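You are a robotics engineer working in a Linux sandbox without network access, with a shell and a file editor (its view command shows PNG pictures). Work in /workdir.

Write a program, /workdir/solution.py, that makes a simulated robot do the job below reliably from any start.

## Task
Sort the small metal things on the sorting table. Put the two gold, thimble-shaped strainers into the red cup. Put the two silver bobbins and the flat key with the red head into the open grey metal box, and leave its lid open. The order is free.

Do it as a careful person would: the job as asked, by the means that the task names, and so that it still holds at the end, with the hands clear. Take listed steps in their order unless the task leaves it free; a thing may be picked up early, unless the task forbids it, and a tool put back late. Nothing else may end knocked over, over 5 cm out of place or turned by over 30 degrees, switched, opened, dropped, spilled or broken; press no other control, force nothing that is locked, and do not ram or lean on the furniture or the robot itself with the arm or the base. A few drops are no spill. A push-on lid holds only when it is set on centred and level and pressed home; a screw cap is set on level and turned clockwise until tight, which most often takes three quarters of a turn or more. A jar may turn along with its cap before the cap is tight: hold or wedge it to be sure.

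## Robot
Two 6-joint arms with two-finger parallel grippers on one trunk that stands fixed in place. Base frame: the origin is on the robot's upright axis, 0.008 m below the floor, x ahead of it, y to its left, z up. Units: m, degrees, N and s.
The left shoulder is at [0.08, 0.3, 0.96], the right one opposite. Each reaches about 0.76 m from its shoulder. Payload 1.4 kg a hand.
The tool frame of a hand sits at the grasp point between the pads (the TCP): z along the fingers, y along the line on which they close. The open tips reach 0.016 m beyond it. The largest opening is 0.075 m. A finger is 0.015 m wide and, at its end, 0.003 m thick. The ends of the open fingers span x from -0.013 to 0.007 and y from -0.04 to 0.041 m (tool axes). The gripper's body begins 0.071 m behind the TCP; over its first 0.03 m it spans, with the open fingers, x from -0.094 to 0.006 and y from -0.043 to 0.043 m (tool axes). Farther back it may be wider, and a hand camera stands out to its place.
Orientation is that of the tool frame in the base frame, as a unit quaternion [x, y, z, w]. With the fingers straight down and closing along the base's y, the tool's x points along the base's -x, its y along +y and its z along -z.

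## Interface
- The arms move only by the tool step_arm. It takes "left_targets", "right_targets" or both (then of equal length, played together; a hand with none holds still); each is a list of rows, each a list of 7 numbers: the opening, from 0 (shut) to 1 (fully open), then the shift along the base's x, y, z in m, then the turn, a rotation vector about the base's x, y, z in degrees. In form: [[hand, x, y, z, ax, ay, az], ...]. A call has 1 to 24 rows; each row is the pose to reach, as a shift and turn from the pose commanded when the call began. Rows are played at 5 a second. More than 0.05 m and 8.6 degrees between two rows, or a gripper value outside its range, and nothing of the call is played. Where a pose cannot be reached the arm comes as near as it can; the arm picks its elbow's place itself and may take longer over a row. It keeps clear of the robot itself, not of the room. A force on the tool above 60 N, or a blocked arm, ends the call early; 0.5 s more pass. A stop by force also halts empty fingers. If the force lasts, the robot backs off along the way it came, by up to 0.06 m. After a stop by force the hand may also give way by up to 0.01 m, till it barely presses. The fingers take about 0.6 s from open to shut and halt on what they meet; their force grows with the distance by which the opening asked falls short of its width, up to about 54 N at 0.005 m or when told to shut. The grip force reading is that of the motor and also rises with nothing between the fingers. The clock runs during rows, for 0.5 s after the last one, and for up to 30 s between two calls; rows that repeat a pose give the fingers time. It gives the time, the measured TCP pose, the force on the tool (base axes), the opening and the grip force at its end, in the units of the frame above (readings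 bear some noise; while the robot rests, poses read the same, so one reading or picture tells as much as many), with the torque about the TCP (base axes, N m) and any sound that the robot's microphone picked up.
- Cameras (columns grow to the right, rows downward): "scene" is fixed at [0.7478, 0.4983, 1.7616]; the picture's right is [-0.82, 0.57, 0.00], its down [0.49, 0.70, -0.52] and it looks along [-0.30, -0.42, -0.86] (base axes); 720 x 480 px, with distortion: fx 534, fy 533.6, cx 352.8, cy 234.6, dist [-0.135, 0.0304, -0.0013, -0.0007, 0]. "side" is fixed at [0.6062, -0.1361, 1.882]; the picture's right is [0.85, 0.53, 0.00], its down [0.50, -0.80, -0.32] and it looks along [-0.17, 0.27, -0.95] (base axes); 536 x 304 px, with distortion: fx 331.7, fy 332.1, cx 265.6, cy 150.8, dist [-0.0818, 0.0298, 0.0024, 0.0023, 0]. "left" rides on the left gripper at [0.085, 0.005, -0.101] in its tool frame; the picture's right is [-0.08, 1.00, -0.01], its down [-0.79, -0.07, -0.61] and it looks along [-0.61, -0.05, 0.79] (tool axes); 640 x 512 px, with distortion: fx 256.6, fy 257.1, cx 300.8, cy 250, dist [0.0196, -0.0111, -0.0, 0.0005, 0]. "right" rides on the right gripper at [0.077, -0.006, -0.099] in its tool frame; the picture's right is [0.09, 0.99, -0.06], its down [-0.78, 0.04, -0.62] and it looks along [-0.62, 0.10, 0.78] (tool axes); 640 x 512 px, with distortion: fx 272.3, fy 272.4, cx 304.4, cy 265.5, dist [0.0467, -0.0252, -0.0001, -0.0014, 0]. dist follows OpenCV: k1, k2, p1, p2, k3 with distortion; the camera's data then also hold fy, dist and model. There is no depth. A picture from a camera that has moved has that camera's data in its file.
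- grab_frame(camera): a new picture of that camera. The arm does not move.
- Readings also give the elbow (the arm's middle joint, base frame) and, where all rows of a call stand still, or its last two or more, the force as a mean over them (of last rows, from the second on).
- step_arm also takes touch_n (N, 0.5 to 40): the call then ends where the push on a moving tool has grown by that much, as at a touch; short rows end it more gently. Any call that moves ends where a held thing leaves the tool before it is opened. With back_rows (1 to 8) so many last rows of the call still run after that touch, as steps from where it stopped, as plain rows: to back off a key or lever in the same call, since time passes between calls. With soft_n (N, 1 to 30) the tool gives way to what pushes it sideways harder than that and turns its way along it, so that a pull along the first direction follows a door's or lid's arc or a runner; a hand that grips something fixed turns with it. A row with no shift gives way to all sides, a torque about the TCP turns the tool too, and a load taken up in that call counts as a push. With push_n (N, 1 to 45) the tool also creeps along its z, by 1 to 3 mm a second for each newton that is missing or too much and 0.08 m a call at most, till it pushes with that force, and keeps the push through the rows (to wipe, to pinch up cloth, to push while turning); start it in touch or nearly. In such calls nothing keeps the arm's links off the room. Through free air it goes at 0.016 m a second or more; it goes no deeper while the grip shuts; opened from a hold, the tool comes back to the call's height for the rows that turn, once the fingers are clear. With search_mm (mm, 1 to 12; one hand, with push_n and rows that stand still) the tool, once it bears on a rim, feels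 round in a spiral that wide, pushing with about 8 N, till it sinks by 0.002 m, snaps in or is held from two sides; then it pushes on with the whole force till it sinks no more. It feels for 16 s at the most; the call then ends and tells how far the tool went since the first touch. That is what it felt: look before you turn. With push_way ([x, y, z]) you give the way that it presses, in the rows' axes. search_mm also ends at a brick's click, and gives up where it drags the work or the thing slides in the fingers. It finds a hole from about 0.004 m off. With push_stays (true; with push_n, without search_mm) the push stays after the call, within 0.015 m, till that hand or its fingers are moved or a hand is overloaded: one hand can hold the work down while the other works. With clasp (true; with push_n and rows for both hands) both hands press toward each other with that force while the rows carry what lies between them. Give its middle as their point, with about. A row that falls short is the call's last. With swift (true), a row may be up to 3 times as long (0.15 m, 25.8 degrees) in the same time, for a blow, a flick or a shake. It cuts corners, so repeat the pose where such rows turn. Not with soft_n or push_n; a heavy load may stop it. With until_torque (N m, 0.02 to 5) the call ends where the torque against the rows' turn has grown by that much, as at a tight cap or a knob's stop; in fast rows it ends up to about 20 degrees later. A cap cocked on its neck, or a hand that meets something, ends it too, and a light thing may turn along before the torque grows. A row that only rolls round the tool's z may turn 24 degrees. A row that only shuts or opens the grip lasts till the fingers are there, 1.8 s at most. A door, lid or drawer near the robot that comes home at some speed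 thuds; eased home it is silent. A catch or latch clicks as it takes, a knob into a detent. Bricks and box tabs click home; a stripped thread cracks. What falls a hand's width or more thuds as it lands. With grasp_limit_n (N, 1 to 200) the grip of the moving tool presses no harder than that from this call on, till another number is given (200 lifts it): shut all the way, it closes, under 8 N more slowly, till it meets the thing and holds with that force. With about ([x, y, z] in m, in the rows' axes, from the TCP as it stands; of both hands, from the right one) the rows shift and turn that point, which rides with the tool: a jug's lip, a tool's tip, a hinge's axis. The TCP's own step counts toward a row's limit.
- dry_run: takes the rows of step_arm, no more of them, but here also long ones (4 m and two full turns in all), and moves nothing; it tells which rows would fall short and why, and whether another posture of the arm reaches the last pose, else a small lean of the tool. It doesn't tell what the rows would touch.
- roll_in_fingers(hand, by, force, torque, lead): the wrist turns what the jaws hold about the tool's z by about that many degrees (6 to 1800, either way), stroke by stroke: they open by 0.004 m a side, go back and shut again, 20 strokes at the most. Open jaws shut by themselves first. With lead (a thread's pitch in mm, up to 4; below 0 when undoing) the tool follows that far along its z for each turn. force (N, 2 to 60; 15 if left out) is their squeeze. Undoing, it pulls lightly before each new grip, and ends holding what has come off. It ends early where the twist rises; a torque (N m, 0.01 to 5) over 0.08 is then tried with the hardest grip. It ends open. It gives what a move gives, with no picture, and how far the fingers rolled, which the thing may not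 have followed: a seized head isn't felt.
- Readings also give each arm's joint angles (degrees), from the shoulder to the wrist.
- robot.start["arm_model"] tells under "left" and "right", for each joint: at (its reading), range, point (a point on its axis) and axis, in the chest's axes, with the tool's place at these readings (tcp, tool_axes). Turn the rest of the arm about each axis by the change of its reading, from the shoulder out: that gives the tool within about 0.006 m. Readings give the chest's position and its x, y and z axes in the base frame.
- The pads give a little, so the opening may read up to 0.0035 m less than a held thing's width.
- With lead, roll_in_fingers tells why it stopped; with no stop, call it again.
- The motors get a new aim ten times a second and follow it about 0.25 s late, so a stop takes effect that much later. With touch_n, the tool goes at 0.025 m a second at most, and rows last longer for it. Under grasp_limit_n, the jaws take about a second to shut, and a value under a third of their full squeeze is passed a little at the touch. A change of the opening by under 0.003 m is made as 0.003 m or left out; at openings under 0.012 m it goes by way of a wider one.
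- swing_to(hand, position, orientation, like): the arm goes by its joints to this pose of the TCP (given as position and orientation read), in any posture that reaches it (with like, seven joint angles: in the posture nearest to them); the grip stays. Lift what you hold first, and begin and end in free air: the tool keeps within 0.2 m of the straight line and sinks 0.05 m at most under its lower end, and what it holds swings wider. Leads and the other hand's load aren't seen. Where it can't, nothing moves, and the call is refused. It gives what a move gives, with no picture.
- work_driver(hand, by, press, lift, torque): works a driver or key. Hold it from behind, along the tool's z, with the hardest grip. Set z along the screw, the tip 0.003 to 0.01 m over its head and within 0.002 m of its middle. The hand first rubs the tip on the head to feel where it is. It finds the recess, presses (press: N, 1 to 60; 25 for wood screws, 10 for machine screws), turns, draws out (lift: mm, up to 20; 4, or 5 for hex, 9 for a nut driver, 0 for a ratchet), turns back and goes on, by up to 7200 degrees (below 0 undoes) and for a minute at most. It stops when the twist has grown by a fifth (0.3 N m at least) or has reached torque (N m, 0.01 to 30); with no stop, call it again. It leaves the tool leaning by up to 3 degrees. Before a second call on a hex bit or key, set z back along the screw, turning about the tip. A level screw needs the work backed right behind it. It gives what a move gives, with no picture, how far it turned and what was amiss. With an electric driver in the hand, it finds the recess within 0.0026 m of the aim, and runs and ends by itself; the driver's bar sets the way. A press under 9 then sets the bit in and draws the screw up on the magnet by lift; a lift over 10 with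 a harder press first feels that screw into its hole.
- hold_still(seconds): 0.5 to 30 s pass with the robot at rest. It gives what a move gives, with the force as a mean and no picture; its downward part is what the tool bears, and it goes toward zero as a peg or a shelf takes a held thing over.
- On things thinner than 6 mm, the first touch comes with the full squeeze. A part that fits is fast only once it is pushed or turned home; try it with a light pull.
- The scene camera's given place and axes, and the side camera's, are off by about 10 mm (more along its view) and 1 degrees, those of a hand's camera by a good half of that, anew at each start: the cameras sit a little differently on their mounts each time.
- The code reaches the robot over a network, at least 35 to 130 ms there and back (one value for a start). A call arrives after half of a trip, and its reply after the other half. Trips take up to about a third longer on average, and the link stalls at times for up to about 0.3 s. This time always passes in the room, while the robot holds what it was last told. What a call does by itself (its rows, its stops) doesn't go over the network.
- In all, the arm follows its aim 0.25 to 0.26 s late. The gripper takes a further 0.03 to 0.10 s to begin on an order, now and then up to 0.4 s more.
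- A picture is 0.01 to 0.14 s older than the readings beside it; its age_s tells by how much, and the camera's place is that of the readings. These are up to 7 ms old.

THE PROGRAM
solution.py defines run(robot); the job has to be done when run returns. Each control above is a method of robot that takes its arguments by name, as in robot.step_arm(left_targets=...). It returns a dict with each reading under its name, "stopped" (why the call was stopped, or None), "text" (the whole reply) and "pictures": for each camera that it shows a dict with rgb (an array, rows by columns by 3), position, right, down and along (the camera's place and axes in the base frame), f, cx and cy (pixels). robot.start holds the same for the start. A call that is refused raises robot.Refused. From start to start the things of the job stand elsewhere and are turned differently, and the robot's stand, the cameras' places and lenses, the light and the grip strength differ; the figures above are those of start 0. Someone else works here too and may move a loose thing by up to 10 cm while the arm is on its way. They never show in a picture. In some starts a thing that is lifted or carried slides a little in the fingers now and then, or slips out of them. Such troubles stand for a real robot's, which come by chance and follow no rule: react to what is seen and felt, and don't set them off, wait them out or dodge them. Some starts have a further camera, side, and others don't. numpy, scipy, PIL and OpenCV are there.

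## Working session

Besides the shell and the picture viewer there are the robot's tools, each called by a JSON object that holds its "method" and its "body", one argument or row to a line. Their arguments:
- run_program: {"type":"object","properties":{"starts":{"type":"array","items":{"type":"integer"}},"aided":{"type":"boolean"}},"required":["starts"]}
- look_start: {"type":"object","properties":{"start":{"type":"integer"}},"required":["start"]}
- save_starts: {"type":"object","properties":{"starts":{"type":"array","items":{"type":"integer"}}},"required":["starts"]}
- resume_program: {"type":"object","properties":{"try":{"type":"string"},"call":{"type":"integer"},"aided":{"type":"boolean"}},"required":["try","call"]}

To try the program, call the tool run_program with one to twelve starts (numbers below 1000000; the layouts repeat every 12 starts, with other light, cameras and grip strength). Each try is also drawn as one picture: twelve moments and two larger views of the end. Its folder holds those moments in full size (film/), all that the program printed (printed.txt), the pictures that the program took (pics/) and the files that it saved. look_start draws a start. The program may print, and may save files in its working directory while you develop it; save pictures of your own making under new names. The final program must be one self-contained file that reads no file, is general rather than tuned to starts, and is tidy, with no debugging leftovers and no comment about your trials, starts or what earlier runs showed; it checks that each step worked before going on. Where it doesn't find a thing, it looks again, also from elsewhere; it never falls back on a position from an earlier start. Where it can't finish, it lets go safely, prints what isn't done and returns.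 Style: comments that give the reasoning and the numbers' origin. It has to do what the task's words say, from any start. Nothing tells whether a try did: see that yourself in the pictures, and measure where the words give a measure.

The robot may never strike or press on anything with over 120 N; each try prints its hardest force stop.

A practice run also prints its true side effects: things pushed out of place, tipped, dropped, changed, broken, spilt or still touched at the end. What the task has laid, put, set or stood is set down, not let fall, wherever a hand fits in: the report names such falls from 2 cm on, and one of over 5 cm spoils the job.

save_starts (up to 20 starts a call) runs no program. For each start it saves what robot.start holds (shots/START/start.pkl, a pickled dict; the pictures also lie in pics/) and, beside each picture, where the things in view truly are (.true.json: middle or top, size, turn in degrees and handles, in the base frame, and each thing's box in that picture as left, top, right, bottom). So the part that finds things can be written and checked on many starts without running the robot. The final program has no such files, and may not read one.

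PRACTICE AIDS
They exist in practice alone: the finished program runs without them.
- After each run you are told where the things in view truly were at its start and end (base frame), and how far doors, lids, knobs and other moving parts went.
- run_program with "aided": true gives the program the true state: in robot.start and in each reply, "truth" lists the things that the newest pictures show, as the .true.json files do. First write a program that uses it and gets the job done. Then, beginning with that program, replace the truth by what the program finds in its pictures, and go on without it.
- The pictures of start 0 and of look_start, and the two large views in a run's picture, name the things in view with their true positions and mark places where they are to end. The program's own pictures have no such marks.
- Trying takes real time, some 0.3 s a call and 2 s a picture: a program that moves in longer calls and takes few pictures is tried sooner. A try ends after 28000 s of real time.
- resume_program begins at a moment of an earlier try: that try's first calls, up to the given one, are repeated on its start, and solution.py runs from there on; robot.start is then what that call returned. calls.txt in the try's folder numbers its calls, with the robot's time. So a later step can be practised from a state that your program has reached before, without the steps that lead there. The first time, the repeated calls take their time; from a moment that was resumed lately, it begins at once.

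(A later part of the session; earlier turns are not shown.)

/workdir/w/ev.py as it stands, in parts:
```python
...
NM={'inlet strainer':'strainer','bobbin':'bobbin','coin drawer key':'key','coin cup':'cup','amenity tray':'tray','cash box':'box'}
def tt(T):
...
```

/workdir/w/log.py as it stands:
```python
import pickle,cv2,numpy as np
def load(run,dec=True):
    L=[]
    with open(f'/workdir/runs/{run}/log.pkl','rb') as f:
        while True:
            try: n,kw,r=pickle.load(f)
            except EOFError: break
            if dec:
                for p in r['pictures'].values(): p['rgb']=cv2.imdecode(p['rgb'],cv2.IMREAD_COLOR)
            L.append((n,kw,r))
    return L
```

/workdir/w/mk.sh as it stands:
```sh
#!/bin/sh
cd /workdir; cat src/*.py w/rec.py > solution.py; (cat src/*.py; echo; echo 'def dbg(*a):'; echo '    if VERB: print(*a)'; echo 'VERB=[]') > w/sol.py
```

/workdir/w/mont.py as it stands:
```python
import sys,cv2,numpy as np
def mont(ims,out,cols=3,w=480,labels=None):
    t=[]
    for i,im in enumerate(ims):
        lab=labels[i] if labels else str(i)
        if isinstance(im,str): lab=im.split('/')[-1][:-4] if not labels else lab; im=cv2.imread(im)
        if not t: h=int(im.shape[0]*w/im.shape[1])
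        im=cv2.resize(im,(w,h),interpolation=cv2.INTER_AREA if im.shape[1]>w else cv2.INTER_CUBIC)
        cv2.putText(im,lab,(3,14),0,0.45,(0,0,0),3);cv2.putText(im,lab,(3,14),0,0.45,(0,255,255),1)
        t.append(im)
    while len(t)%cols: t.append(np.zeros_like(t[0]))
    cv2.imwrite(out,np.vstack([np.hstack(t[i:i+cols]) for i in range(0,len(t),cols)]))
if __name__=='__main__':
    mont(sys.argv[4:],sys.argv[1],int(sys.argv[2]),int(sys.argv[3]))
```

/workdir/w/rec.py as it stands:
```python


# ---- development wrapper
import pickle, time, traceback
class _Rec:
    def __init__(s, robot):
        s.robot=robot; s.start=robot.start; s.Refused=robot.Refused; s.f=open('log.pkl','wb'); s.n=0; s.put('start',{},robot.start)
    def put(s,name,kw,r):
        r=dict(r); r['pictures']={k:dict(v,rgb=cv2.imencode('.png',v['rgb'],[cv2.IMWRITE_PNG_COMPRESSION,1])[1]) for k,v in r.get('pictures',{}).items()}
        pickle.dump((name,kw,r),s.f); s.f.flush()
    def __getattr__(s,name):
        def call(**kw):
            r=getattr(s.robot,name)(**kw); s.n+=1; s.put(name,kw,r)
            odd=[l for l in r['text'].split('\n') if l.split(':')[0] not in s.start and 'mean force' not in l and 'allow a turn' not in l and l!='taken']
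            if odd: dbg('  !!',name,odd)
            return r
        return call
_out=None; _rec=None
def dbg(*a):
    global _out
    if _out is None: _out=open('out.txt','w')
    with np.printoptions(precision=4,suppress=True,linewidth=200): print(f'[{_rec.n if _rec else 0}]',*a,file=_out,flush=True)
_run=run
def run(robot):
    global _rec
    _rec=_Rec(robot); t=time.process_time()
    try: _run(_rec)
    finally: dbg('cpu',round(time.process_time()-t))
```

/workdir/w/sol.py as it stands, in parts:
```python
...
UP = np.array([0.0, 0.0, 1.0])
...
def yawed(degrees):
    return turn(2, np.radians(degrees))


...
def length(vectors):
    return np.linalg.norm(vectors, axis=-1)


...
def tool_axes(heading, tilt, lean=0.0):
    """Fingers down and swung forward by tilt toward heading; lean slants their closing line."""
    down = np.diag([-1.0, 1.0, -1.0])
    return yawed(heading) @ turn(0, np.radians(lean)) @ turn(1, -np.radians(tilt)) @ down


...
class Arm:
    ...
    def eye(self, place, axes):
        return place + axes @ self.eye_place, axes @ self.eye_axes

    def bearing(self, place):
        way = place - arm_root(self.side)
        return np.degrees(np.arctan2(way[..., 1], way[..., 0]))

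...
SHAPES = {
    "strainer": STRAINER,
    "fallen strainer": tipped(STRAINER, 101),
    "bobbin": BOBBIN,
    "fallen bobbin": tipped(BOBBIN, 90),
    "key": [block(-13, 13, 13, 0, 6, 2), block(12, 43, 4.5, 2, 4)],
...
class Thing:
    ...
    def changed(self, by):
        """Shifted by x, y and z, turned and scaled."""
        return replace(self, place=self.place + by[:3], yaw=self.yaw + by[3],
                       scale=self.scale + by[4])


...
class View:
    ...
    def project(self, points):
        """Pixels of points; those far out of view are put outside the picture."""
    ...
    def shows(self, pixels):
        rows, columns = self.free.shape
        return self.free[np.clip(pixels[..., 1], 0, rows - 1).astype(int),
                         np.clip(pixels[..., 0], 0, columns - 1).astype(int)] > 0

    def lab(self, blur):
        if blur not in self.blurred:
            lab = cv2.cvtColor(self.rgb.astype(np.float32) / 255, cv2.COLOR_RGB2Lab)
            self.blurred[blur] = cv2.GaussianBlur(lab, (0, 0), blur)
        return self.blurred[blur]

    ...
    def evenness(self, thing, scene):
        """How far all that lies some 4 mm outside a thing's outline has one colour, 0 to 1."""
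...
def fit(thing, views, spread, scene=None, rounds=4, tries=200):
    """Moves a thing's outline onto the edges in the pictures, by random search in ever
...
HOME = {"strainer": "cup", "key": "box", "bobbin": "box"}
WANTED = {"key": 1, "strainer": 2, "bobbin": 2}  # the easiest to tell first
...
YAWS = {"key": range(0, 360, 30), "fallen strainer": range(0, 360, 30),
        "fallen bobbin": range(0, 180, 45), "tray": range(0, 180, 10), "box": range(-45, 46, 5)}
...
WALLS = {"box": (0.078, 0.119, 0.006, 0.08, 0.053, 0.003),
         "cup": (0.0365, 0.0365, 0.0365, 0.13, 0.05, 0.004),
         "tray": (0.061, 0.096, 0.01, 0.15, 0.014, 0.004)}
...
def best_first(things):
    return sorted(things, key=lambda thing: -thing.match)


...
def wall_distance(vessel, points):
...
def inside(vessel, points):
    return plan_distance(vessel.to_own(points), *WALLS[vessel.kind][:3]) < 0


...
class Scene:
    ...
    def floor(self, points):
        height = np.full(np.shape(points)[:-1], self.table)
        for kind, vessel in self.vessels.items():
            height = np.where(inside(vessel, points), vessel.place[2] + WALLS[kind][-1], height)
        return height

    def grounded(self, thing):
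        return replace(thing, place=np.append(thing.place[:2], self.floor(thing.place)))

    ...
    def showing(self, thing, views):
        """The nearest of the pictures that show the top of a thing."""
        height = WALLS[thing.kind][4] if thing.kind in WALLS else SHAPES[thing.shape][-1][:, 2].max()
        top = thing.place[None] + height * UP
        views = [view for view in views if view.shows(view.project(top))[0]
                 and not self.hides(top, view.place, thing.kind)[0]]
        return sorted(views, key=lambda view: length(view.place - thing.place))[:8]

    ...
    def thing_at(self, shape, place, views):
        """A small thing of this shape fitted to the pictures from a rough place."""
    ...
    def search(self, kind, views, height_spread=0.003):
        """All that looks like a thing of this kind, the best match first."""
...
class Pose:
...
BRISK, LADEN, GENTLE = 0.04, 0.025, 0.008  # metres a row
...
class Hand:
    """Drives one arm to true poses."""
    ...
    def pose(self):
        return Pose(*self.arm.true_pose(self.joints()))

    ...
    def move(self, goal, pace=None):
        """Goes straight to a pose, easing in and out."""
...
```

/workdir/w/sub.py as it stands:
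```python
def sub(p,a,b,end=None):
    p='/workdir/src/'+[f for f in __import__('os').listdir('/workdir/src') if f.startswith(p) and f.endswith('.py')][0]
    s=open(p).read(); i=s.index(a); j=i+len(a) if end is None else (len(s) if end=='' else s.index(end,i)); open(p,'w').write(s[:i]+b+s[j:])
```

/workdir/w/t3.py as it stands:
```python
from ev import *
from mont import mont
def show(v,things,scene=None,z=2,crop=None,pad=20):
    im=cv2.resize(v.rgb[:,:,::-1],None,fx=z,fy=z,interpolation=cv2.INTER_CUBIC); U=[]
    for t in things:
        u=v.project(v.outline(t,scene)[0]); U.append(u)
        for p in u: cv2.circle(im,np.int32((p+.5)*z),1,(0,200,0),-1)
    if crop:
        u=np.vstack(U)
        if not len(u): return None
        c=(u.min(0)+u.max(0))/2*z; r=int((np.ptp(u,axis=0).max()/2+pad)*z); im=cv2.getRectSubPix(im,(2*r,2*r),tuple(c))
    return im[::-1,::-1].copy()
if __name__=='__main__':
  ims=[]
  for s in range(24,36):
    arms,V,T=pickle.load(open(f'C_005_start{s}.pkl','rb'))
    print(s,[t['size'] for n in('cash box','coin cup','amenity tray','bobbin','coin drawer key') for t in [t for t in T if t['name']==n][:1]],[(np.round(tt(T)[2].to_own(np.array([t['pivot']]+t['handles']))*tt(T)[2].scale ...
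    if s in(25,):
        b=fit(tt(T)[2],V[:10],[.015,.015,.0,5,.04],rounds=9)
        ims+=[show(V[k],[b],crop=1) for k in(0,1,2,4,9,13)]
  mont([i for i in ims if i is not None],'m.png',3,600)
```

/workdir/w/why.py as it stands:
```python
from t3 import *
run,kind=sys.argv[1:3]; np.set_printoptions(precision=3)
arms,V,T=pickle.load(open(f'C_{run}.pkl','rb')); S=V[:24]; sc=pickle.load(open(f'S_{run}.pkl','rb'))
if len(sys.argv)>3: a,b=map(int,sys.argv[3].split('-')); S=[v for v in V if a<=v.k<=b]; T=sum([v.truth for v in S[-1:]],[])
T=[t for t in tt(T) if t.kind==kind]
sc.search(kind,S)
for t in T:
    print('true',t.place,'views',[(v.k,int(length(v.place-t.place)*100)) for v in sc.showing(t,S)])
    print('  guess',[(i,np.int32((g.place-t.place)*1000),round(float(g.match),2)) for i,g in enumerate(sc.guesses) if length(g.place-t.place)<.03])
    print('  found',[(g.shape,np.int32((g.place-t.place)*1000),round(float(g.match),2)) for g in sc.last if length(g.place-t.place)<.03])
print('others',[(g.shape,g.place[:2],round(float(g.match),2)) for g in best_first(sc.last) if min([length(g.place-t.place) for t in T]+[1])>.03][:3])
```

```bash
cd /workdir/w && export OMP_NUM_THREADS=1 OPENBLAS_NUM_THREADS=1; cat > tr.py <<'EOF'
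from ev import *
from log import load
for a in sys.argv[2:]:
    run,ks=a.split(':'); L=load(run,False); i,j=map(int,ks.split('-')); print(run)
    for k in range(i,j+1):
        n,kw,r=L[k]; h='left' if 'left_targets' in kw or kw.get('camera')=='left' else 'right'
        print(k,n[:4],h[0],r.get('time_s'),len(kw.get(h+'_targets',[])),np.int32(np.array(r.get(h+'_position',[]))*1000),r.get(h+'_finger_gap'),r.get(h+'_grasp_force'),*[f"{NM[t['name']][:3]}{np.int32(np.round(np.array(t['centre'])*1000))}{t['yaw']:.0f}" for t in r.get('truth',[]) if NM.get(t['name'],'?') in sys.argv[1]])
EOF
python3 tr.py "cup strainer" 010_start48:58-68 010_start52:138-146; ls ../runs/010_start52/ ../runs/010_start52/film; python3 - <<'EOF'
from log import load
L=load('010_start52',False); print(L[143][2]['pictures'].keys(), [k for k in L[143][2]])
EOF
```

```text
010_start48
58 step l 120.2 4 [528   5 935] 0.0431 0.1 str[537  -1 892]-53 cup[675  17 893]60 str[ 489 -160  888]-150
59 grab l None 0 [] None None str[537  -1 892]-53 cup[675  17 893]60 str[ 489 -160  888]-150
60 step l 122.1 5 [531   4 933] 0.0431 0.0 str[537  -1 892]-53 cup[675  17 893]60 str[ 489 -160  888]-150
61 step l 123.8 5 [531   5 917] 0.0431 0.1 str[537  -1 892]-53 cup[675  17 893]60 str[ 489 -160  888]-150
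62 step l 125.4 5 [533   4 905] 0.0431 0.1 str[537  -1 892]-53 cup[675  17 893]60 str[ 489 -160  888]-150
63 step l 128.2 3 [533   5 902] 0.0183 16.3 str[536  -2 892]-54 cup[675  17 893]60 str[ 489 -160  888]-150
64 step l 130.4 6 [529   8 958] 0.0183 15.9 str[532   1 947]-54 cup[675  17 893]60 str[ 489 -160  888]-150
65 step l 132.7 8 [647   6 986] 0.0453 0.0 str[627 -74 881]-2 cup[704 -57 893]86 str[ 489 -160  888]-150
66 step l 136.2 2 [648   6 986] 0.0 41.8 str[622 -73 881]13 cup[704 -57 893]86 str[ 489 -160  888]-150
67 step l 138.4 8 [ 484   25 1035] 0.0747 0.1 str[622 -73 881]13 cup[704 -57 893]86 str[ 489 -160  888]-150
68 grab l None 0 [] None None str[622 -73 881]13 cup[704 -57 893]86 str[ 489 -160  888]-150
010_start52
138 grab r None 0 [] None None str[ 576 -106  877]-166 cup[ 683 -158  878]-63 str[ 453 -268  873]-9
139 step r 278.0 5 [ 448 -268  910] 0.042 0.2 str[ 576 -106  877]-166 cup[ 683 -158  878]-63 str[ 453 -268  873]-9
140 step r 279.6 5 [ 449 -268  894] 0.042 0.1 str[ 576 -106  877]-166 cup[ 683 -158  878]-63 str[ 453 -268  873]-9
141 step r 281.0 4 [ 449 -267  889] 0.042 0.0 str[ 576 -106  877]-166 cup[ 683 -158  878]-63 str[ 453 -268  873]-9
142 step r 284.0 3 [ 449 -268  889] 0.0198 16.6 str[ 576 -106  877]-166 cup[ 683 -158  878]-63 str[ 452 -269  873]-10
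143 step r 286.6 6 [ 448 -267  964] 0.0 14.4 str[ 576 -106  877]-166 cup[ 683 -158  878]-63 str[ 392 -195  843]-66
144 step r 289.2 10 [ 476  -16 1048] 0.075 0.2 str[ 576 -106  877]-166 cup[ 683 -158  878]-63 str[ 263 -351    6]-21
145 grab r None 0 [] None None str[ 576 -106  877]-166 cup[ 683 -158  878]-63 str[ 263 -351    6]-21
146 step r 291.6 8 [ 395 -142 1039] 0.075 0.1 str[ 576 -106  877]-166 cup[ 683 -158  878]-63 str[ 262 -351    6]-21
../runs/010_start52/:
calls.txt
film
film.png
log.pkl
out.txt
pics
printed.txt
solution.py

../runs/010_start52/film:
00_0s.png
01_25s.png
02_46s.png
03_70s.png
04_126s.png
05_166s.png
06_202s.png
07_255s.png
08_323s.png
09_404s.png
10_507s.png
11_607s.png
dict_keys([]) ['stopped', 'text', 'time_s', 'left_position', 'left_orientation', 'left_ft_force', 'left_torque', 'left_finger_gap', 'left_grasp_force', 'left_joint angles', 'left_elbow', 'right_position', 'right_orientation', 'right_ft_force', 'right_torque', 'right_finger_gap', 'right_grasp_force', 'right_joint angles', 'right_elbow', "right joints allow a turn about the tool's z of", 'chest position', 'chest axes', 'stopped in row 6 (right hand)', 'truth', 'pictures']
```

```bash
cd /workdir/w && export OMP_NUM_THREADS=1 OPENBLAS_NUM_THREADS=1; sed -i 's/T=sum(\[v.truth for v in S\[-1:\]\],\[\])/T=list({(t["name"],*np.round(t["centre"],2)):t for v in S for t in v.truth}.values())/; s/np.int32((g.place-t.place)\*1000)/np.int32((g.place-t.place)*1000).tolist()/g' why.py; python3 why.py 010_start51 strainer 244-276; python3 why.py 010_start52 strainer 275-307; python3 why.py 010_start55 strainer 207-239; python3 why.py 010_start58 strainer 288-320
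cat > crops.py <<'EOF'
from t3 import *
ims=[];lab=[]
for a in sys.argv[2:]:
    run,ks,p=a.split(':'); arms,V,T=pickle.load(open(f'C_{run}.pkl','rb')); i,j=map(int,ks.split('-')); p=np.array(eval(p))
    S=sorted([v for v in V if i<=v.k<=j and v.shows(v.project(p[None]))[0]],key=lambda v:length(v.place-p))
    for n in range(int(sys.argv[1])):
        if n>=len(S): ims.append(np.zeros((9,9,3),np.uint8)); lab.append(''); continue
        v=S[n]; r=int(260*.1/length(v.place-p)); ims.append(cv2.getRectSubPix(np.ascontiguousarray(v.rgb[:,:,::-1]),(r,r),tuple(map(float,v.project(p[None])[0])))[::-1,::-1].copy()); lab.append(f'{run[-2:]} {v.k} {length(v.place-p)*100:.0f}')
mont(ims,'m.png',int(sys.argv[1]),150,lab)
EOF
python3 crops.py 8 010_start51:244-276:.543,-.046,.878 010_start52:275-307:.652,-.103,.863 010_start55:207-239:.7,-.024,.879 010_start58:288-320:.742,-.122,.877 010_start49:116-148:.582,-.214,.865
```

```text
true [ 0.543 -0.046  0.857] views [(259, 29), (261, 29), (244, 31), (263, 32), (276, 33), (257, 39), (265, 40), (272, 44)]
  guess [(0, [3, -11, 3], 0.24)]
  found [('strainer', [-3, -16, 8], 0.14), ('fallen strainer', [1, -3, 8], 0.14)]
true [ 0.684 -0.079  0.868] views [(261, 35), (259, 38), (244, 40), (263, 41), (276, 41), (274, 42), (257, 47), (255, 50)]
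  guess []
  found []
others [('fallen strainer', array([0.435, 0.397]), 0.1), ('fallen strainer', array([0.428, 0.335]), 0.1), ('strainer', array([0.438, 0.419]), 0.08)]
true [ 0.262 -0.351 -0.018] views [(292, 124), (296, 129), (286, 137), (298, 141)]
  guess []
  found []
true [ 0.652 -0.103  0.842] views [(307, 34), (275, 36), (305, 39), (290, 41), (292, 43), (277, 45), (279, 47), (281, 54)]
  guess [(0, [-9, -14, 6], 0.53)]
  found [('fallen strainer', [-7, -2, 6], 0.16)]
others [('strainer', array([0.576, 0.178]), 0.27), ('fallen strainer', array([0.578, 0.172]), 0.2), ('fallen strainer', array([0.416, 0.503]), 0.12)]
true [ 0.7   -0.024  0.855] views [(224, 37), (222, 39), (226, 41), (207, 42), (239, 42), (237, 44), (220, 49), (209, 53)]
  guess [(0, [-5, 10, 11], 0.57)]
  found [('strainer', [-5, 8, 11], 0.11), ('fallen strainer', [-6, -2, 11], 0.15)]
true [0.694 0.122 0.873] views [(239, 36), (207, 39), (237, 41), (222, 42), (224, 43), (209, 48), (211, 49), (213, 56)]
  guess []
  found []
others [('fallen strainer', array([ 0.242, -0.228]), 0.11), ('fallen strainer', array([0.347, 0.398]), 0.09), ('strainer', array([ 0.242, -0.264]), 0.08)]
true [ 0.742 -0.122  0.858] views [(303, 40), (305, 42), (301, 44), (320, 48), (288, 48), (290, 49), (299, 50), (307, 50)]
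  guess [(0, [0, -19, 6], 0.23)]
  found [('strainer', [-4, -8, 6], 0.19), ('fallen strainer', [-8, -1, 6], 0.19)]
true [ 0.708 -0.02   0.873] views [(303, 38), (305, 39), (288, 40), (301, 41), (290, 43), (307, 49), (318, 52), (309, 54)]
  guess []
  found []
others [('fallen strainer', array([0.613, 0.162]), 0.19), ('fallen strainer', array([0.613, 0.161]), 0.19), ('fallen strainer', array([0.612, 0.161]), 0.18)]
```

View /workdir/w/m.png

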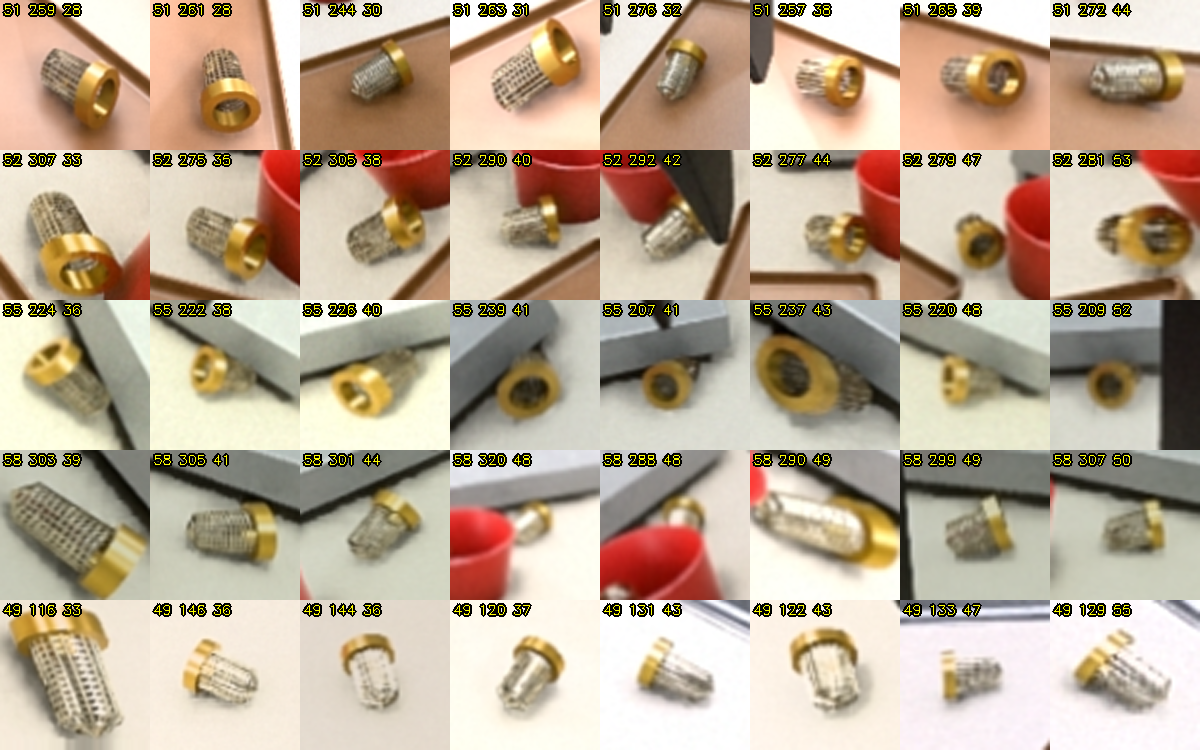

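```bash
cd /workdir/w && export OMP_NUM_THREADS=1 OPENBLAS_NUM_THREADS=1; cat > fs.py <<'EOF'
from t3 import *
CASES='010_start51:244-276:.543,-.046,.878 010_start52:275-307:.652,-.103,.863 010_start55:207-239:.7,-.024,.879 010_start58:288-320:.742,-.122,.877 010_start49:116-148:.582,-.214,.865 010_start48:68-83:.622,-.073,.88'.split()
def cases():
    for a in CASES:
        run,ks,p=a.split(':'); arms,V,T=pickle.load(open(f'C_{run}.pkl','rb')); i,j=map(int,ks.split('-')); yield run,pickle.load(open(f'S_{run}.pkl','rb')),[v for v in V if i<=v.k<=j],np.array(eval(p))
if __name__=='__main__':
  ims=[]
  for run,sc,S,p in cases():
    t=sc.grounded(Thing('fallen strainer',p)); W=sc.showing(t,S)
    F=best_first(fit(fit(replace(t,yaw=y),W,[.006,.006,0,12,0],sc,4,300),W,[.002,.002,0,4,0],sc) for y in range(0,360,20)); f=F[0]
    g=fit(f,W,[.002,.002,.004,4,.05],sc,8,400)
    print(run[-2:],(f.place-p)[:2]*1000,round(f.yaw),round(f.match,2),'free z',(g.place-f.place)*1000,round(g.scale,2),round(g.match,2),'even',round(np.mean([v.evenness(g,sc) for v in W]),2),'own',[(round(u.yaw),round(u.match,2)) for u in [sc.thing_at('fallen strainer',p,W)]])
    ims+=[show(v,[f],sc,5,1,8) for v in W[:4]]
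  mont([i for i in ims if i is not None],'m.png',8,160)
EOF
python3 fs.py
```

```text
51 [-2.  -4.1] 78 0.31 free z [ 0.7  0.  -1.6] 0.99 0.33 even 0.57 own [(78, np.float64(0.19))]
52 [-7.5 -2. ] 65 0.3 free z [ 4.1  0.1 -4.4] 0.98 0.37 even 0.52 own [(66, np.float64(0.18))]
55 [-6.7 -2.5] 299 0.3 free z [ 3.7  0.7 -3.9] 1.03 0.34 even 0.43 own [(299, np.float64(0.15))]
58 [-7.4 -1.8] 110 0.31 free z [ 3.   0.3 -3. ] 0.99 0.34 even 0.61 own [(124, np.float64(0.21))]
49 [-1.9  1.2] 197 0.33 free z [ 2.9 -1.8 -4.3] 1.01 0.41 even 0.93 own [(196, np.float64(0.29))]
48 [-4.1 -0.6] 67 0.42 free z [ 1.6  0.4 -1.9] 0.99 0.43 even 0.78 own [(66, np.float64(0.37))]
```

View /workdir/w/m.png

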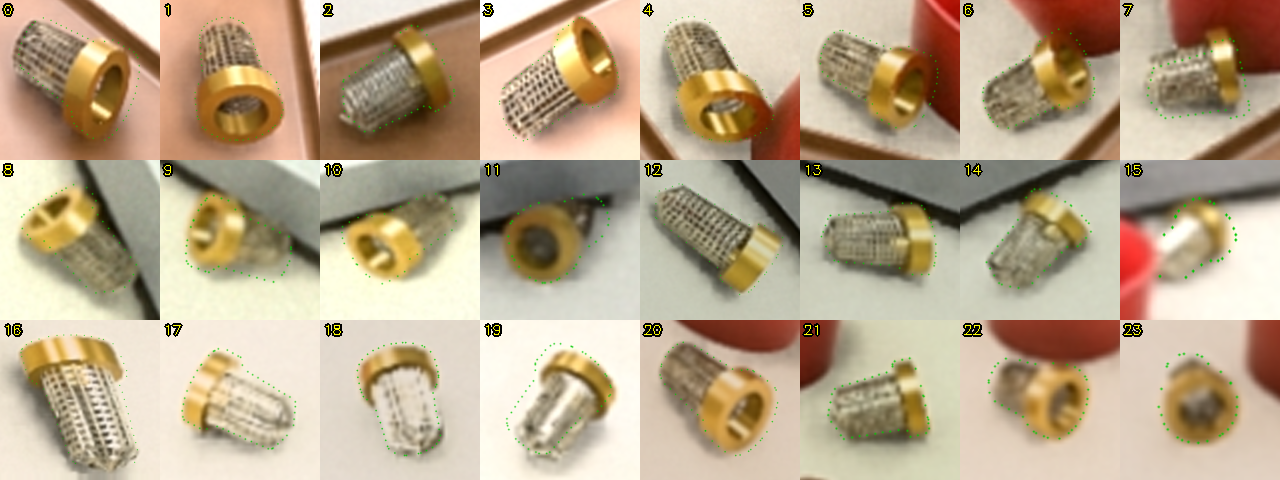

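```bash
cd /workdir/w && export OMP_NUM_THREADS=1 OPENBLAS_NUM_THREADS=1; python3 - <<'EOF'
from t3 import *
arms,V,T=pickle.load(open('C_010_start58.pkl','rb')); a=arms['right']; sc=pickle.load(open('S_010_start58.pkl','rb'))
d={k:np.array(getattr(a,k)).tolist() for k in('offsets','sag','shift','eye_place','eye_axes')}
open('../solution.py','w').write(open('sol.py').read()+f'''
def run(robot):
    h=Hand(robot,'right')
    for k,v in {d}.items(): setattr(h.arm,k,np.array(v))
    table={sc.table}
    for tilt in (62,78):
        p=np.array([.62,-.40,table+.13]); ax=tool_axes(h.arm.bearing(p),tilt)
        h.move(Pose(p,ax)); p[2]=table+.04-(ax@h.arm.eye_place)[2]; h.move(Pose(p,ax),GENTLE); out=[]
        for k in range(11):
            q=h.pose(); h.move(Pose(np.r_[p[:2],q.place[2]-.005],ax),GENTLE); q=h.pose()
            out.append(f"{{(h.arm.eye(q.place,q.axes)[0][2]-table)*1000:.0f}}/{{(q.place[2]-table)*1000:.0f}}/{{h.reply['right_ft_force'][2]:.0f}}")
        print(tilt,*out)
    h.move(Pose(p+.1*UP,ax))
''')
EOF
```

```text
(no output)
```

{"method": "resume_program", "body": {
  "try": "010_start58",
  "call": 53,
  "aided": true
}}

```text
start 58: the program ran to its end; ended at 122 s after 27 calls; force stops 0; side effects: none; picture: runs/011_start58/film.png
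truly, at the start (base frame, m): inlet strainer middle [0.545, -0.082, 0.893], turned 47.0 degrees; coin cup middle [0.705, -0.039, 0.894], turned 161.0 degrees; inlet strainer middle [0.602, -0.285, 0.889], turned -122.0 degrees; bobbin middle [0.54, 0.03, 0.879], turned -128.0 degrees; cash box middle [0.637, 0.203, 0.893], turned -96.0 degrees; bobbin middle [0.497, 0.24, 0.875], turned -158.0 degrees; coin drawer key middle [0.483, 0.13, 0.872], turned -109.0 degrees; table napkin middle [0.588, 0.587, 0.887], its own corners [[0.619, 0.674, 0.869], [0.663, 0.533, 0.906], [0.571, 0.457, 0.871], [0.548, 0.618, 0.869]], 35% lying open; amenity tray middle [0.537, -0.041, 0.876], turned -89.0 degrees; cash box lid middle [0.758, 0.19, 0.994], turned to 105.0 degrees (shut 0.0, open 105.0); ticket printer print key middle [0.812, 0.179, 0.917], slid to -0.0 (shut 0.0, open 0.003)
truly, at the end (base frame, m): inlet strainer middle [0.545, -0.082, 0.893], turned 47.0 degrees; coin cup middle [0.705, -0.039, 0.894], turned 161.0 degrees; inlet strainer middle [0.602, -0.285, 0.889], turned -122.0 degrees; bobbin middle [0.54, 0.03, 0.879], turned -128.0 degrees; cash box middle [0.637, 0.203, 0.893], turned -96.0 degrees; bobbin middle [0.497, 0.24, 0.875], turned -158.0 degrees; coin drawer key middle [0.483, 0.13, 0.872], turned -109.0 degrees; laundry scale tare button middle [0.829, -0.182, 0.933], slid to -0.0 (shut 0.0, open 0.002); table napkin middle [0.588, 0.587, 0.887], its own corners [[0.619, 0.674, 0.869], [0.663, 0.533, 0.906], [0.571, 0.457, 0.871], [0.548, 0.618, 0.869]], 35% lying open; amenity tray middle [0.537, -0.041, 0.876], turned -89.0 degrees
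truly, parts that move: cash box lid turns from 0 (shut) to 105 (open) degrees: 105 at the start, 105 to 105 on the way, 105 at the end; ticket printer print key slides from 0 (shut) to 3 (open) mm: -0 at the start, -0 to -0 on the way, -0 at the end; laundry scale tare button slides from 0 (shut) to 2 (open) mm: -0 at the start, -0 to -0 on the way, -0 at the end; ticket printer lid turns from 0 (shut) to 100 (open) degrees: -0 at the start, -0 to -0 on the way, -0 at the end
62 35/57/2 28/51/1 23/45/3 19/41/2 13/36/3 8/30/2 3/25/2 -4/19/2 -9/13/2 -15/6/1 -20/5/3
78 42/98/2 39/93/2 31/86/2 27/83/3 21/77/2 17/73/2 12/67/2 6/61/3 -0/55/2 -4/51/2 -10/46/2
```

```bash
cd /workdir/w && ls ../runs/011_start58/film; python3 - <<'EOF'
import cv2,glob
from mont import mont
F=sorted(glob.glob('../runs/011_start58/film/*.png')); print(cv2.imread(F[0]).shape)
mont([F[5],F[10]],'m.png',2,640)
EOF
```

```text
00_0s.png
01_13s.png
02_25s.png
03_36s.png
04_47s.png
05_58s.png
06_64s.png
07_78s.png
08_90s.png
09_102s.png
10_115s.png
11_122s.png
(400, 640, 3)
```

View /workdir/w/m.png

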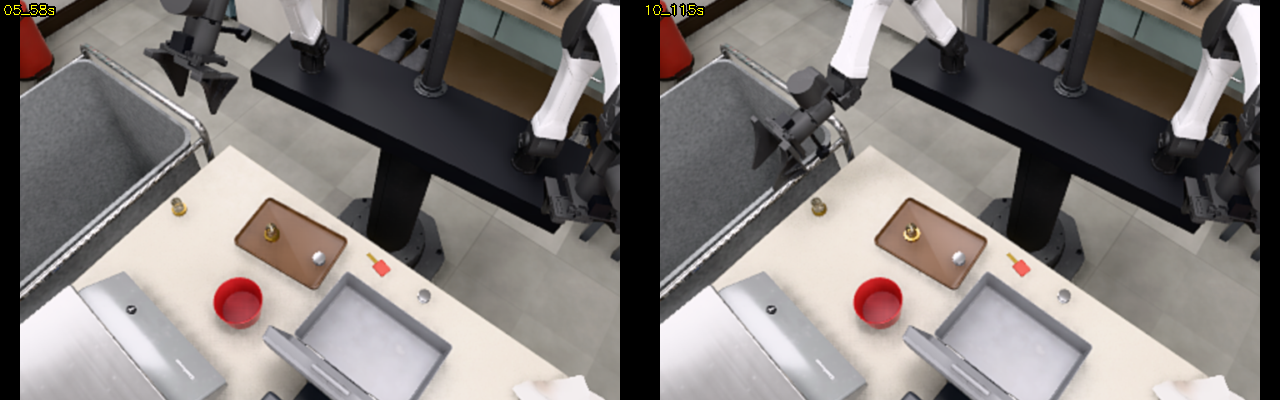

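```bash
cd /workdir && sed -i 's/p=np.array(\[.62,-.40,table+.13\])/h.opening=.02; p=np.array([.68,-.195,table+.13])/; s/for k in range(11):/for k in range(9):/' solution.py
```

```text
(no output)
```

{"method": "resume_program", "body": {
  "try": "010_start58",
  "call": 53,
  "aided": true
}}

```text
start 58: the program ran to its end; ended at 116 s after 23 calls; force stops 0; side effects: none; picture: runs/012_start58/film.png
truly, at the start (base frame, m): inlet strainer middle [0.545, -0.082, 0.893], turned 47.0 degrees; coin cup middle [0.705, -0.039, 0.894], turned 161.0 degrees; inlet strainer middle [0.602, -0.285, 0.889], turned -122.0 degrees; bobbin middle [0.54, 0.03, 0.879], turned -128.0 degrees; cash box middle [0.637, 0.203, 0.893], turned -96.0 degrees; bobbin middle [0.497, 0.24, 0.875], turned -158.0 degrees; coin drawer key middle [0.483, 0.13, 0.872], turned -109.0 degrees; table napkin middle [0.588, 0.587, 0.887], its own corners [[0.619, 0.674, 0.869], [0.663, 0.533, 0.906], [0.571, 0.457, 0.871], [0.548, 0.618, 0.869]], 35% lying open; amenity tray middle [0.537, -0.041, 0.876], turned -89.0 degrees; cash box lid middle [0.758, 0.19, 0.994], turned to 105.0 degrees (shut 0.0, open 105.0); ticket printer print key middle [0.812, 0.179, 0.917], slid to -0.0 (shut 0.0, open 0.003)
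truly, at the end (base frame, m): inlet strainer middle [0.545, -0.082, 0.893], turned 47.0 degrees; coin cup middle [0.705, -0.039, 0.894], turned 161.0 degrees; inlet strainer middle [0.602, -0.285, 0.889], turned -122.0 degrees; bobbin middle [0.54, 0.03, 0.879], turned -128.0 degrees; cash box middle [0.637, 0.203, 0.893], turned -96.0 degrees; bobbin middle [0.497, 0.24, 0.875], turned -158.0 degrees; coin drawer key middle [0.483, 0.13, 0.872], turned -109.0 degrees; laundry scale tare button middle [0.829, -0.182, 0.933], slid to -0.0 (shut 0.0, open 0.002); amenity tray middle [0.537, -0.041, 0.876], turned -89.0 degrees; laundry scale middle [0.98, -0.148, 1.079], turned -100.0 degrees; table napkin middle [0.588, 0.587, 0.887], its own corners [[0.619, 0.674, 0.869], [0.663, 0.533, 0.906], [0.571, 0.457, 0.871], [0.548, 0.618, 0.869]], 35% lying open; cash box lid middle [0.758, 0.19, 0.994], turned to 105.0 degrees (shut 0.0, open 105.0); ticket printer print key middle [0.812, 0.179, 0.917], slid to -0.0 (shut 0.0, open 0.003); ticket printer middle [0.859, 0.174, 0.924], turned -96.0 degrees
truly, parts that move: cash box lid turns from 0 (shut) to 105 (open) degrees: 105 at the start, 105 to 105 on the way, 105 at the end; ticket printer print key slides from 0 (shut) to 3 (open) mm: -0 at the start, -0 to -0 on the way, -0 at the end; laundry scale tare button slides from 0 (shut) to 2 (open) mm: -0 at the start, -0 to -0 on the way, -0 at the end
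62 34/56/2 28/49/2 24/48/2 19/42/1 14/36/1 9/30/2 8/30/6 8/31/9 7/31/9
78 45/102/1 42/97/1 37/91/0 35/92/1 31/88/2 28/84/2 22/77/1 16/72/2 16/73/3
```

```bash
cd /workdir/w && export OMP_NUM_THREADS=1 OPENBLAS_NUM_THREADS=1; python3 - <<'EOF'
from sub import sub
sub('g','[*arm.eye_place, 0.022]','[*arm.eye_place - [0.008, 0, 0], 0.02]')
sub('f','''        for share in (1, 0.2):
            spread = share * np.array([0.008''','''        thing = fit(self.grounded(thing), views, [0.008, 0.008, 0, 10 * turnable, 0], self)
        spread = np.array([0.003, 0.003, 0.002, 4 * turnable, 0])
        thing = fit(self.grounded(thing), views, spread, self, rounds=6, tries=300)
''','        # Chance matches come')
sub('f','''        return replace(thing, match=thing.match * trust)
''','''        self.__dict__.setdefault('det', []).append((thing, apart, len(views), place)) #DEV
        return replace(thing, match=thing.match * trust)
''')
EOF
sh mk.sh; cat > st.py <<'EOF'
from t3 import *
import re
for run in sys.argv[1:]:
    arms,V,T0=pickle.load(open(f'C_{run}.pkl','rb')); sc=pickle.load(open(f'S_{run}.pkl','rb')); ks=[int(x) for x in re.findall(r'\[(\d+)\] all',open(f'../runs/{run}/out.txt').read())]; R=[]
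    for k in sorted({ks[0],ks[len(ks)//2],ks[-1]}):
        S=V[:24] if k==ks[0] else [v for v in V if v.k<=k][-8:]
        T=tt({(t["name"],*np.round(t["centre"],2)):t for v in S for t in v.truth}.values())
        for t in T:
            if t.kind in WALLS and length((t.place-sc.vessels[t.kind].place)[:2])>.006: sc.vessels[t.kind]=t.changed([0,0,-.004,0,0])
        for kind in WANTED:
            sc.det=[]; sc.search(kind,S)
            for t,ap,n,p in sc.det:
                g=[g.match for g in sc.guesses if g.place is p][0]; d=min([length((t.place-u.place)[:2]) for u in T if u.kind==kind]+[1]); do=min([length((t.place-u.place)[:2]) for u in T if u.kind in HOME]+[1])
                R.append(dict(run=run[-2:],k=k,t=t,ap=ap,n=n,g=g,d=d,do=do,wall=min(wall_distance(u,t.place+.004*UP) for u in sc.vessels.values()),where=''.join(kk for kk,u in sc.vessels.items() if inside(u,t.place)),dz=t.place[2]-sc.floor(t.place)))
        for v in S: v.blurred={}; v.__dict__.pop('hsv',None)
    pickle.dump(R,open(f'D_{run}.pkl','wb'))
EOF
time (python3 st.py 009_start{36..41} 010_start{48,49,51} > /tmp/d1.txt 2>&1 & python3 st.py 009_start{42..47} 010_start{52,55,58} > /tmp/d2.txt 2>&1; wait); cat /tmp/d1.txt /tmp/d2.txt
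cat > st2.py <<'EOF'
from t3 import *
import glob
R=sum([pickle.load(open(f,'rb')) for f in sorted(glob.glob('D_*.pkl'))],[])
f=lambda r:f"{r['run']}:{r['k']} {r['t'].shape[:3]}{np.int32(r['t'].place[:2]*100)} m{r['t'].match*100:.0f} a{r['ap']*100:.0f} g{r['g']*100:.0f} n{r['n']} {r['where']}"
for kind in WANTED:
    K=[r for r in R if r['t'].kind==kind]; best=[]
    for r in sorted(K,key=lambda r:-r['t'].match*(.9 if r['t'].shape!=kind else 1)):
        if not any(b['run']==r['run'] and b['k']==r['k'] and length(b['t'].place-r['t'].place)<.025 for b in best): best.append(r)
    tr=[r for r in best if r['d']<.01 and r['where']!='cup']; gh=[r for r in best if r['do']>.025 and r['wall']>.006 and r['n']>2]
    sc=lambda r:r['t'].match*min(1,r['ap']/.8)*(.9 if r['t'].shape!=kind else 1)
    print('==',kind,len(tr),'dz',np.percentile([r['dz']*1000 for r in tr],[0,10,50,90,100]),'\nweak true:','; '.join(map(f,sorted(tr,key=sc)[:9])),'\nghost raw:','; '.join(map(f,gh[:7])),'\nghost sc:','; '.join(map(f,sorted(gh,key=sc)[::-1][:4])))
EOF
python3 st2.py
```

```text
== key 49 dz [-1.6 -0.7  0.9  2.4  4.6] 
weak true: 43:53 key[41 23] m42 a85 g80 n8 ; 55:53 key[41 23] m42 a87 g72 n8 ; 47:169 key[61 28] m42 a93 g27 n1 box; 37:53 key[41 14] m43 a93 g68 n8 ; 55:135 key[41 23] m43 a91 g77 n6 ; 43:107 key[41 23] m43 a92 g82 n6 ; 52:160 key[45 21] m44 a84 g77 n6 ; 43:255 key[52 31] m45 a94 g61 n2 box; 39:53 key[46 21] m45 a91 g73 n8  
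ghost raw: 36:154 key[76 -4] m40 a50 g15 n4 ; 47:169 key[ 81 -14] m39 a55 g12 n3 ; 40:53 key[ 78 -24] m36 a49 g11 n6 ; 46:53 key[79 -5] m35 a63 g12 n7 ; 42:182 key[ 76 -20] m34 a52 g16 n3 ; 39:53 key[ 76 -10] m33 a53 g12 n7 ; 58:53 key[80 -5] m33 a54 g13 n7  
ghost sc: 46:53 key[79 -5] m35 a63 g12 n7 ; 47:169 key[ 81 -14] m39 a55 g12 n3 ; 36:154 key[76 -4] m40 a50 g15 n4 ; 41:53 key[73 -9] m32 a59 g9 n8 
== strainer 50 dz [-4.2 -3.2 -0.7  1.6  2.8] 
weak true: 52:307 fal[ 64 -10] m34 a51 g50 n3 ; 58:180 str[ 74 -12] m30 a59 g17 n5 ; 51:145 fal[54 -4] m36 a65 g26 n7 tray; 51:276 fal[54 -5] m38 a62 g21 n7 tray; 38:89 str[52 -7] m39 a54 g52 n7 tray; 52:160 str[ 57 -10] m36 a64 g57 n6 tray; 55:53 str[51  6] m33 a74 g44 n8 tray; 43:107 str[52  6] m33 a75 g57 n5 tray; 45:87 str[55 -7] m38 a66 g28 n7 tray 
ghost raw: 58:320 fal[ 75 -15] m30 a55 g16 n5 ; 58:180 fal[ 75 -15] m30 a51 g17 n5 ; 48:300 fal[72  0] m27 a45 g12 n8 ; 48:53 fal[74 11] m25 a71 g8 n8 ; 48:191 str[65 57] m22 a28 g8 n3 ; 58:320 str[ 78 -14] m21 a50 g19 n5 ; 38:204 str[ 39 -39] m21 a48 g18 n4  
ghost sc: 48:53 fal[74 11] m25 a71 g8 n8 ; 58:320 fal[ 75 -15] m30 a55 g16 n5 ; 41:164 str[34 35] m19 a74 g14 n3 ; 58:180 fal[ 75 -15] m30 a51 g17 n5 
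== bobbin 86 dz [-3.9 -1.6 -0.1  1.9  4.4] 
weak true: 55:135 bob[39 48] m22 a98 g26 n2 ; 40:212 bob[52  1] m24 a77 g38 n5 tray; 52:160 bob[52  1] m25 a82 g35 n3 tray; 44:166 bob[51 34] m26 a91 g18 n5 box; 43:107 bob[39 48] m27 a93 g30 n2 ; 46:148 bob[53  3] m31 a72 g41 n6 tray; 42:127 bob[53 -5] m31 a73 g41 n6 tray; 58:180 bob[53  2] m33 a70 g41 n4 tray; 36:154 bob[54 30] m29 a86 g20 n5 box 
ghost raw: 58:53 bob[73 54] m29 a18 g29 n8 ; 48:53 bob[55 15] m28 a47 g12 n8 tray; 36:53 bob[58 -1] m27 a40 g15 n8 tray; 47:53 bob[ 53 -15] m27 a51 g13 n8 tray; 36:190 bob[59 -1] m27 a48 g16 n7 tray; 46:53 bob[73 46] m27 a26 g25 n8 ; 39:53 bob[ 54 -13] m27 a50 g14 n8 tray 
ghost sc: 47:53 bob[ 79 -21] m25 a60 g24 n8 ; 51:276 bob[ 78 -28] m23 a65 g29 n3 ; 41:164 bob[72 -1] m24 a61 g21 n8 ; 36:154 bob[58 -2] m27 a54 g17 n6 tray
real	2m30.763s
user	4m52.600s
sys	0m2.423s
```

```bash
cd /workdir/w && export OMP_NUM_THREADS=1 OPENBLAS_NUM_THREADS=1; cat > /tmp/x.py <<'EOF'
import sys; sys.path.insert(0,'/workdir/w')
from t3 import *
import glob
R=sum([pickle.load(open(f,'rb')) for f in sorted(glob.glob('D_*.pkl'))],[])
for kind in('strainer','bobbin'):
    K=[r for r in R if r['t'].kind==kind and r['d']<.02 and r['where']!='cup']; G=[]
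    for r in K:
        for g in G:
            if g[0]['run']==r['run'] and g[0]['k']==r['k'] and length(g[0]['t'].place-r['t'].place)<.03: g.append(r); break
        else: G.append([r])
    o=[(max([r['t'].match for r in g if r['t'].shape!=kind]+[.01])/max([r['t'].match for r in g if r['t'].shape==kind]+[.01]),g[0]['run'],g[0]['k'],g[0]['n'],g[0]['where']) for g in G]
    print(kind,[f'{a:.2f} {b}:{c} n{d} {e}' for a,b,c,d,e in sorted(o)[::-1][:14]])
EOF
python3 /tmp/x.py
```

```text
strainer ['33.85 52:307 n3 ', '1.71 51:276 n7 tray', '1.61 49:176 n5 ', '1.50 51:145 n7 tray', '1.25 55:239 n4 ', '1.02 55:135 n7 ', '0.77 45:87 n7 tray', '0.76 52:160 n6 tray', '0.73 43:107 n5 tray', '0.71 38:89 n7 tray', '0.67 55:53 n8 tray', '0.63 49:176 n5 tray', '0.61 41:53 n8 ', '0.60 37:53 n8 tray']
bobbin ['1.06 55:135 n2 ', '1.02 45:199 n4 box', '0.98 36:154 n5 box', '0.94 40:212 n5 tray', '0.92 44:166 n5 box', '0.92 52:160 n3 tray', '0.91 40:212 n5 box', '0.91 41:164 n4 box', '0.90 37:164 n4 box', '0.89 45:199 n6 box', '0.87 52:307 n5 box', '0.87 46:203 n5 box', '0.86 36:190 n3 box', '0.86 41:164 n5 box']
```

```bash
cd /workdir/w && export OMP_NUM_THREADS=1 OPENBLAS_NUM_THREADS=1; python3 - <<'EOF'
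from sub import sub
sub('f','    def thing_at(','''    def thing_at(self, shape, guess, views):
        """A small thing of this shape fitted to the pictures, from a rough guess at where its
        main part is."""
        turnable, main = shape in YAWS, SHAPES[shape][0].mean(0)
        fits = [Thing(shape, guess.place - yawed(yaw) @ main, yaw) for yaw in YAWS.get(shape, [0])]
        for reach, angle, kept in ((0.014, 15, 12), (0.008, 10, 3)):
            spread = [reach, reach, 0, angle * turnable, 0]
            fits = best_first(fit(self.grounded(each), views, spread, self) for each in fits[:kept])
        spread = [0.003, 0.003, 0.002, 4 * turnable, 0]
        thing = fit(self.grounded(fits[0]), views, spread, self, rounds=6, tries=300)
        # Chance matches come easier to what only a picture or two show. Those of a bobbin are
        # folds of cloth and corners, which do not lie apart from all else, and suit a shape that
        # is free to turn; those of the others are reflections, which are faint in colour.
        if guess.kind == "bobbin":
            trust = min(1, np.mean([view.evenness(thing, self) for view in views]) / 0.8)
            trust *= 0.85 ** turnable
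        else:
            trust = min(1, guess.match / 0.2)
        self.__dict__.setdefault('det', []).append((thing, trust * .8, len(views), guess.place)) #DEV
        return replace(thing, match=thing.match * trust * min(1, (len(views) + 1) / 4))

''','    def search(')
sub('f','self.thing_at(shape, guess.place, nearest)','self.thing_at(shape, guess, nearest)')
sub('f','"key": 0.27','"key": 0.29')
EOF
sh mk.sh; sed -i "s/(.9 if r\['t'\].shape!=kind else 1)/1/g" st2.py; time (python3 st.py 009_start{36..41} 010_start{48,49,51} > /tmp/d1.txt 2>&1 & python3 st.py 009_start{42..47} 010_start{52,55,58} > /tmp/d2.txt 2>&1; wait); cat /tmp/d1.txt /tmp/d2.txt; python3 st2.py | grep -v "ghost raw" | head -6;  python3 /tmp/x.py | head -1
```

```text
== key 49 dz [-1.6 -0.8  0.9  2.4  4.6] 
weak true: 43:53 key[41 23] m42 a80 g80 n8 ; 55:53 key[41 23] m42 a80 g72 n8 ; 47:169 key[61 28] m42 a80 g27 n1 box; 37:53 key[41 14] m43 a80 g68 n8 ; 43:107 key[41 23] m43 a80 g82 n6 ; 55:135 key[41 23] m43 a80 g77 n6 ; 52:160 key[45 21] m44 a80 g77 n6 ; 43:255 key[52 31] m45 a80 g61 n2 box; 51:276 key[56 16] m45 a80 g44 n2 box 
ghost sc: 36:154 key[77 -4] m40 a61 g15 n4 ; 45:87 key[ 73 -13] m31 a71 g18 n3 ; 42:182 key[ 76 -20] m34 a64 g16 n3 ; 38:204 key[75  0] m25 a79 g20 n3 
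== strainer 53 dz [-4.2 -3.4 -0.9  1.5  2.7] 
weak true: 58:180 str[ 74 -12] m30 a67 g17 n5 ; 58:320 str[ 74 -12] m32 a64 g16 n5 ; 55:239 fal[69 -2] m30 a80 g63 n4 ; 55:53 str[51  6] m33 a80 g44 n8 tray; 43:107 str[52  6] m33 a80 g57 n5 tray; 55:135 fal[69 -2] m33 a80 g55 n7 ; 43:53 str[52  6] m34 a80 g56 n8 tray; 52:307 fal[ 64 -10] m34 a80 g50 n3 ; 52:160 str[ 57 -10] m36 a80 g57 n6 tray 
ghost sc: 58:320 fal[ 75 -15] m31 a64 g16 n5 ; 58:180 fal[ 75 -15] m30 a67 g17 n5 ; 46:203 fal[44 40] m23 a80 g23 n3 ; 58:53 fal[57 -7] m23 a80 g61 n8 tray
strainer ['34.09 52:307 n3 ', '1.71 51:276 n7 tray', '1.64 49:176 n5 ', '1.50 51:145 n7 tray', '1.32 55:239 n4 ', '1.16 55:135 n7 ', '0.97 58:180 n5 ', '0.78 45:87 n7 tray', '0.76 52:160 n6 tray', '0.72 38:89 n7 tray', '0.71 43:107 n5 tray', '0.68 43:53 n8 tray', '0.67 55:53 n8 tray', '0.63 49:176 n5 tray']
real	4m36.862s
user	8m58.084s
sys	0m3.464s
```

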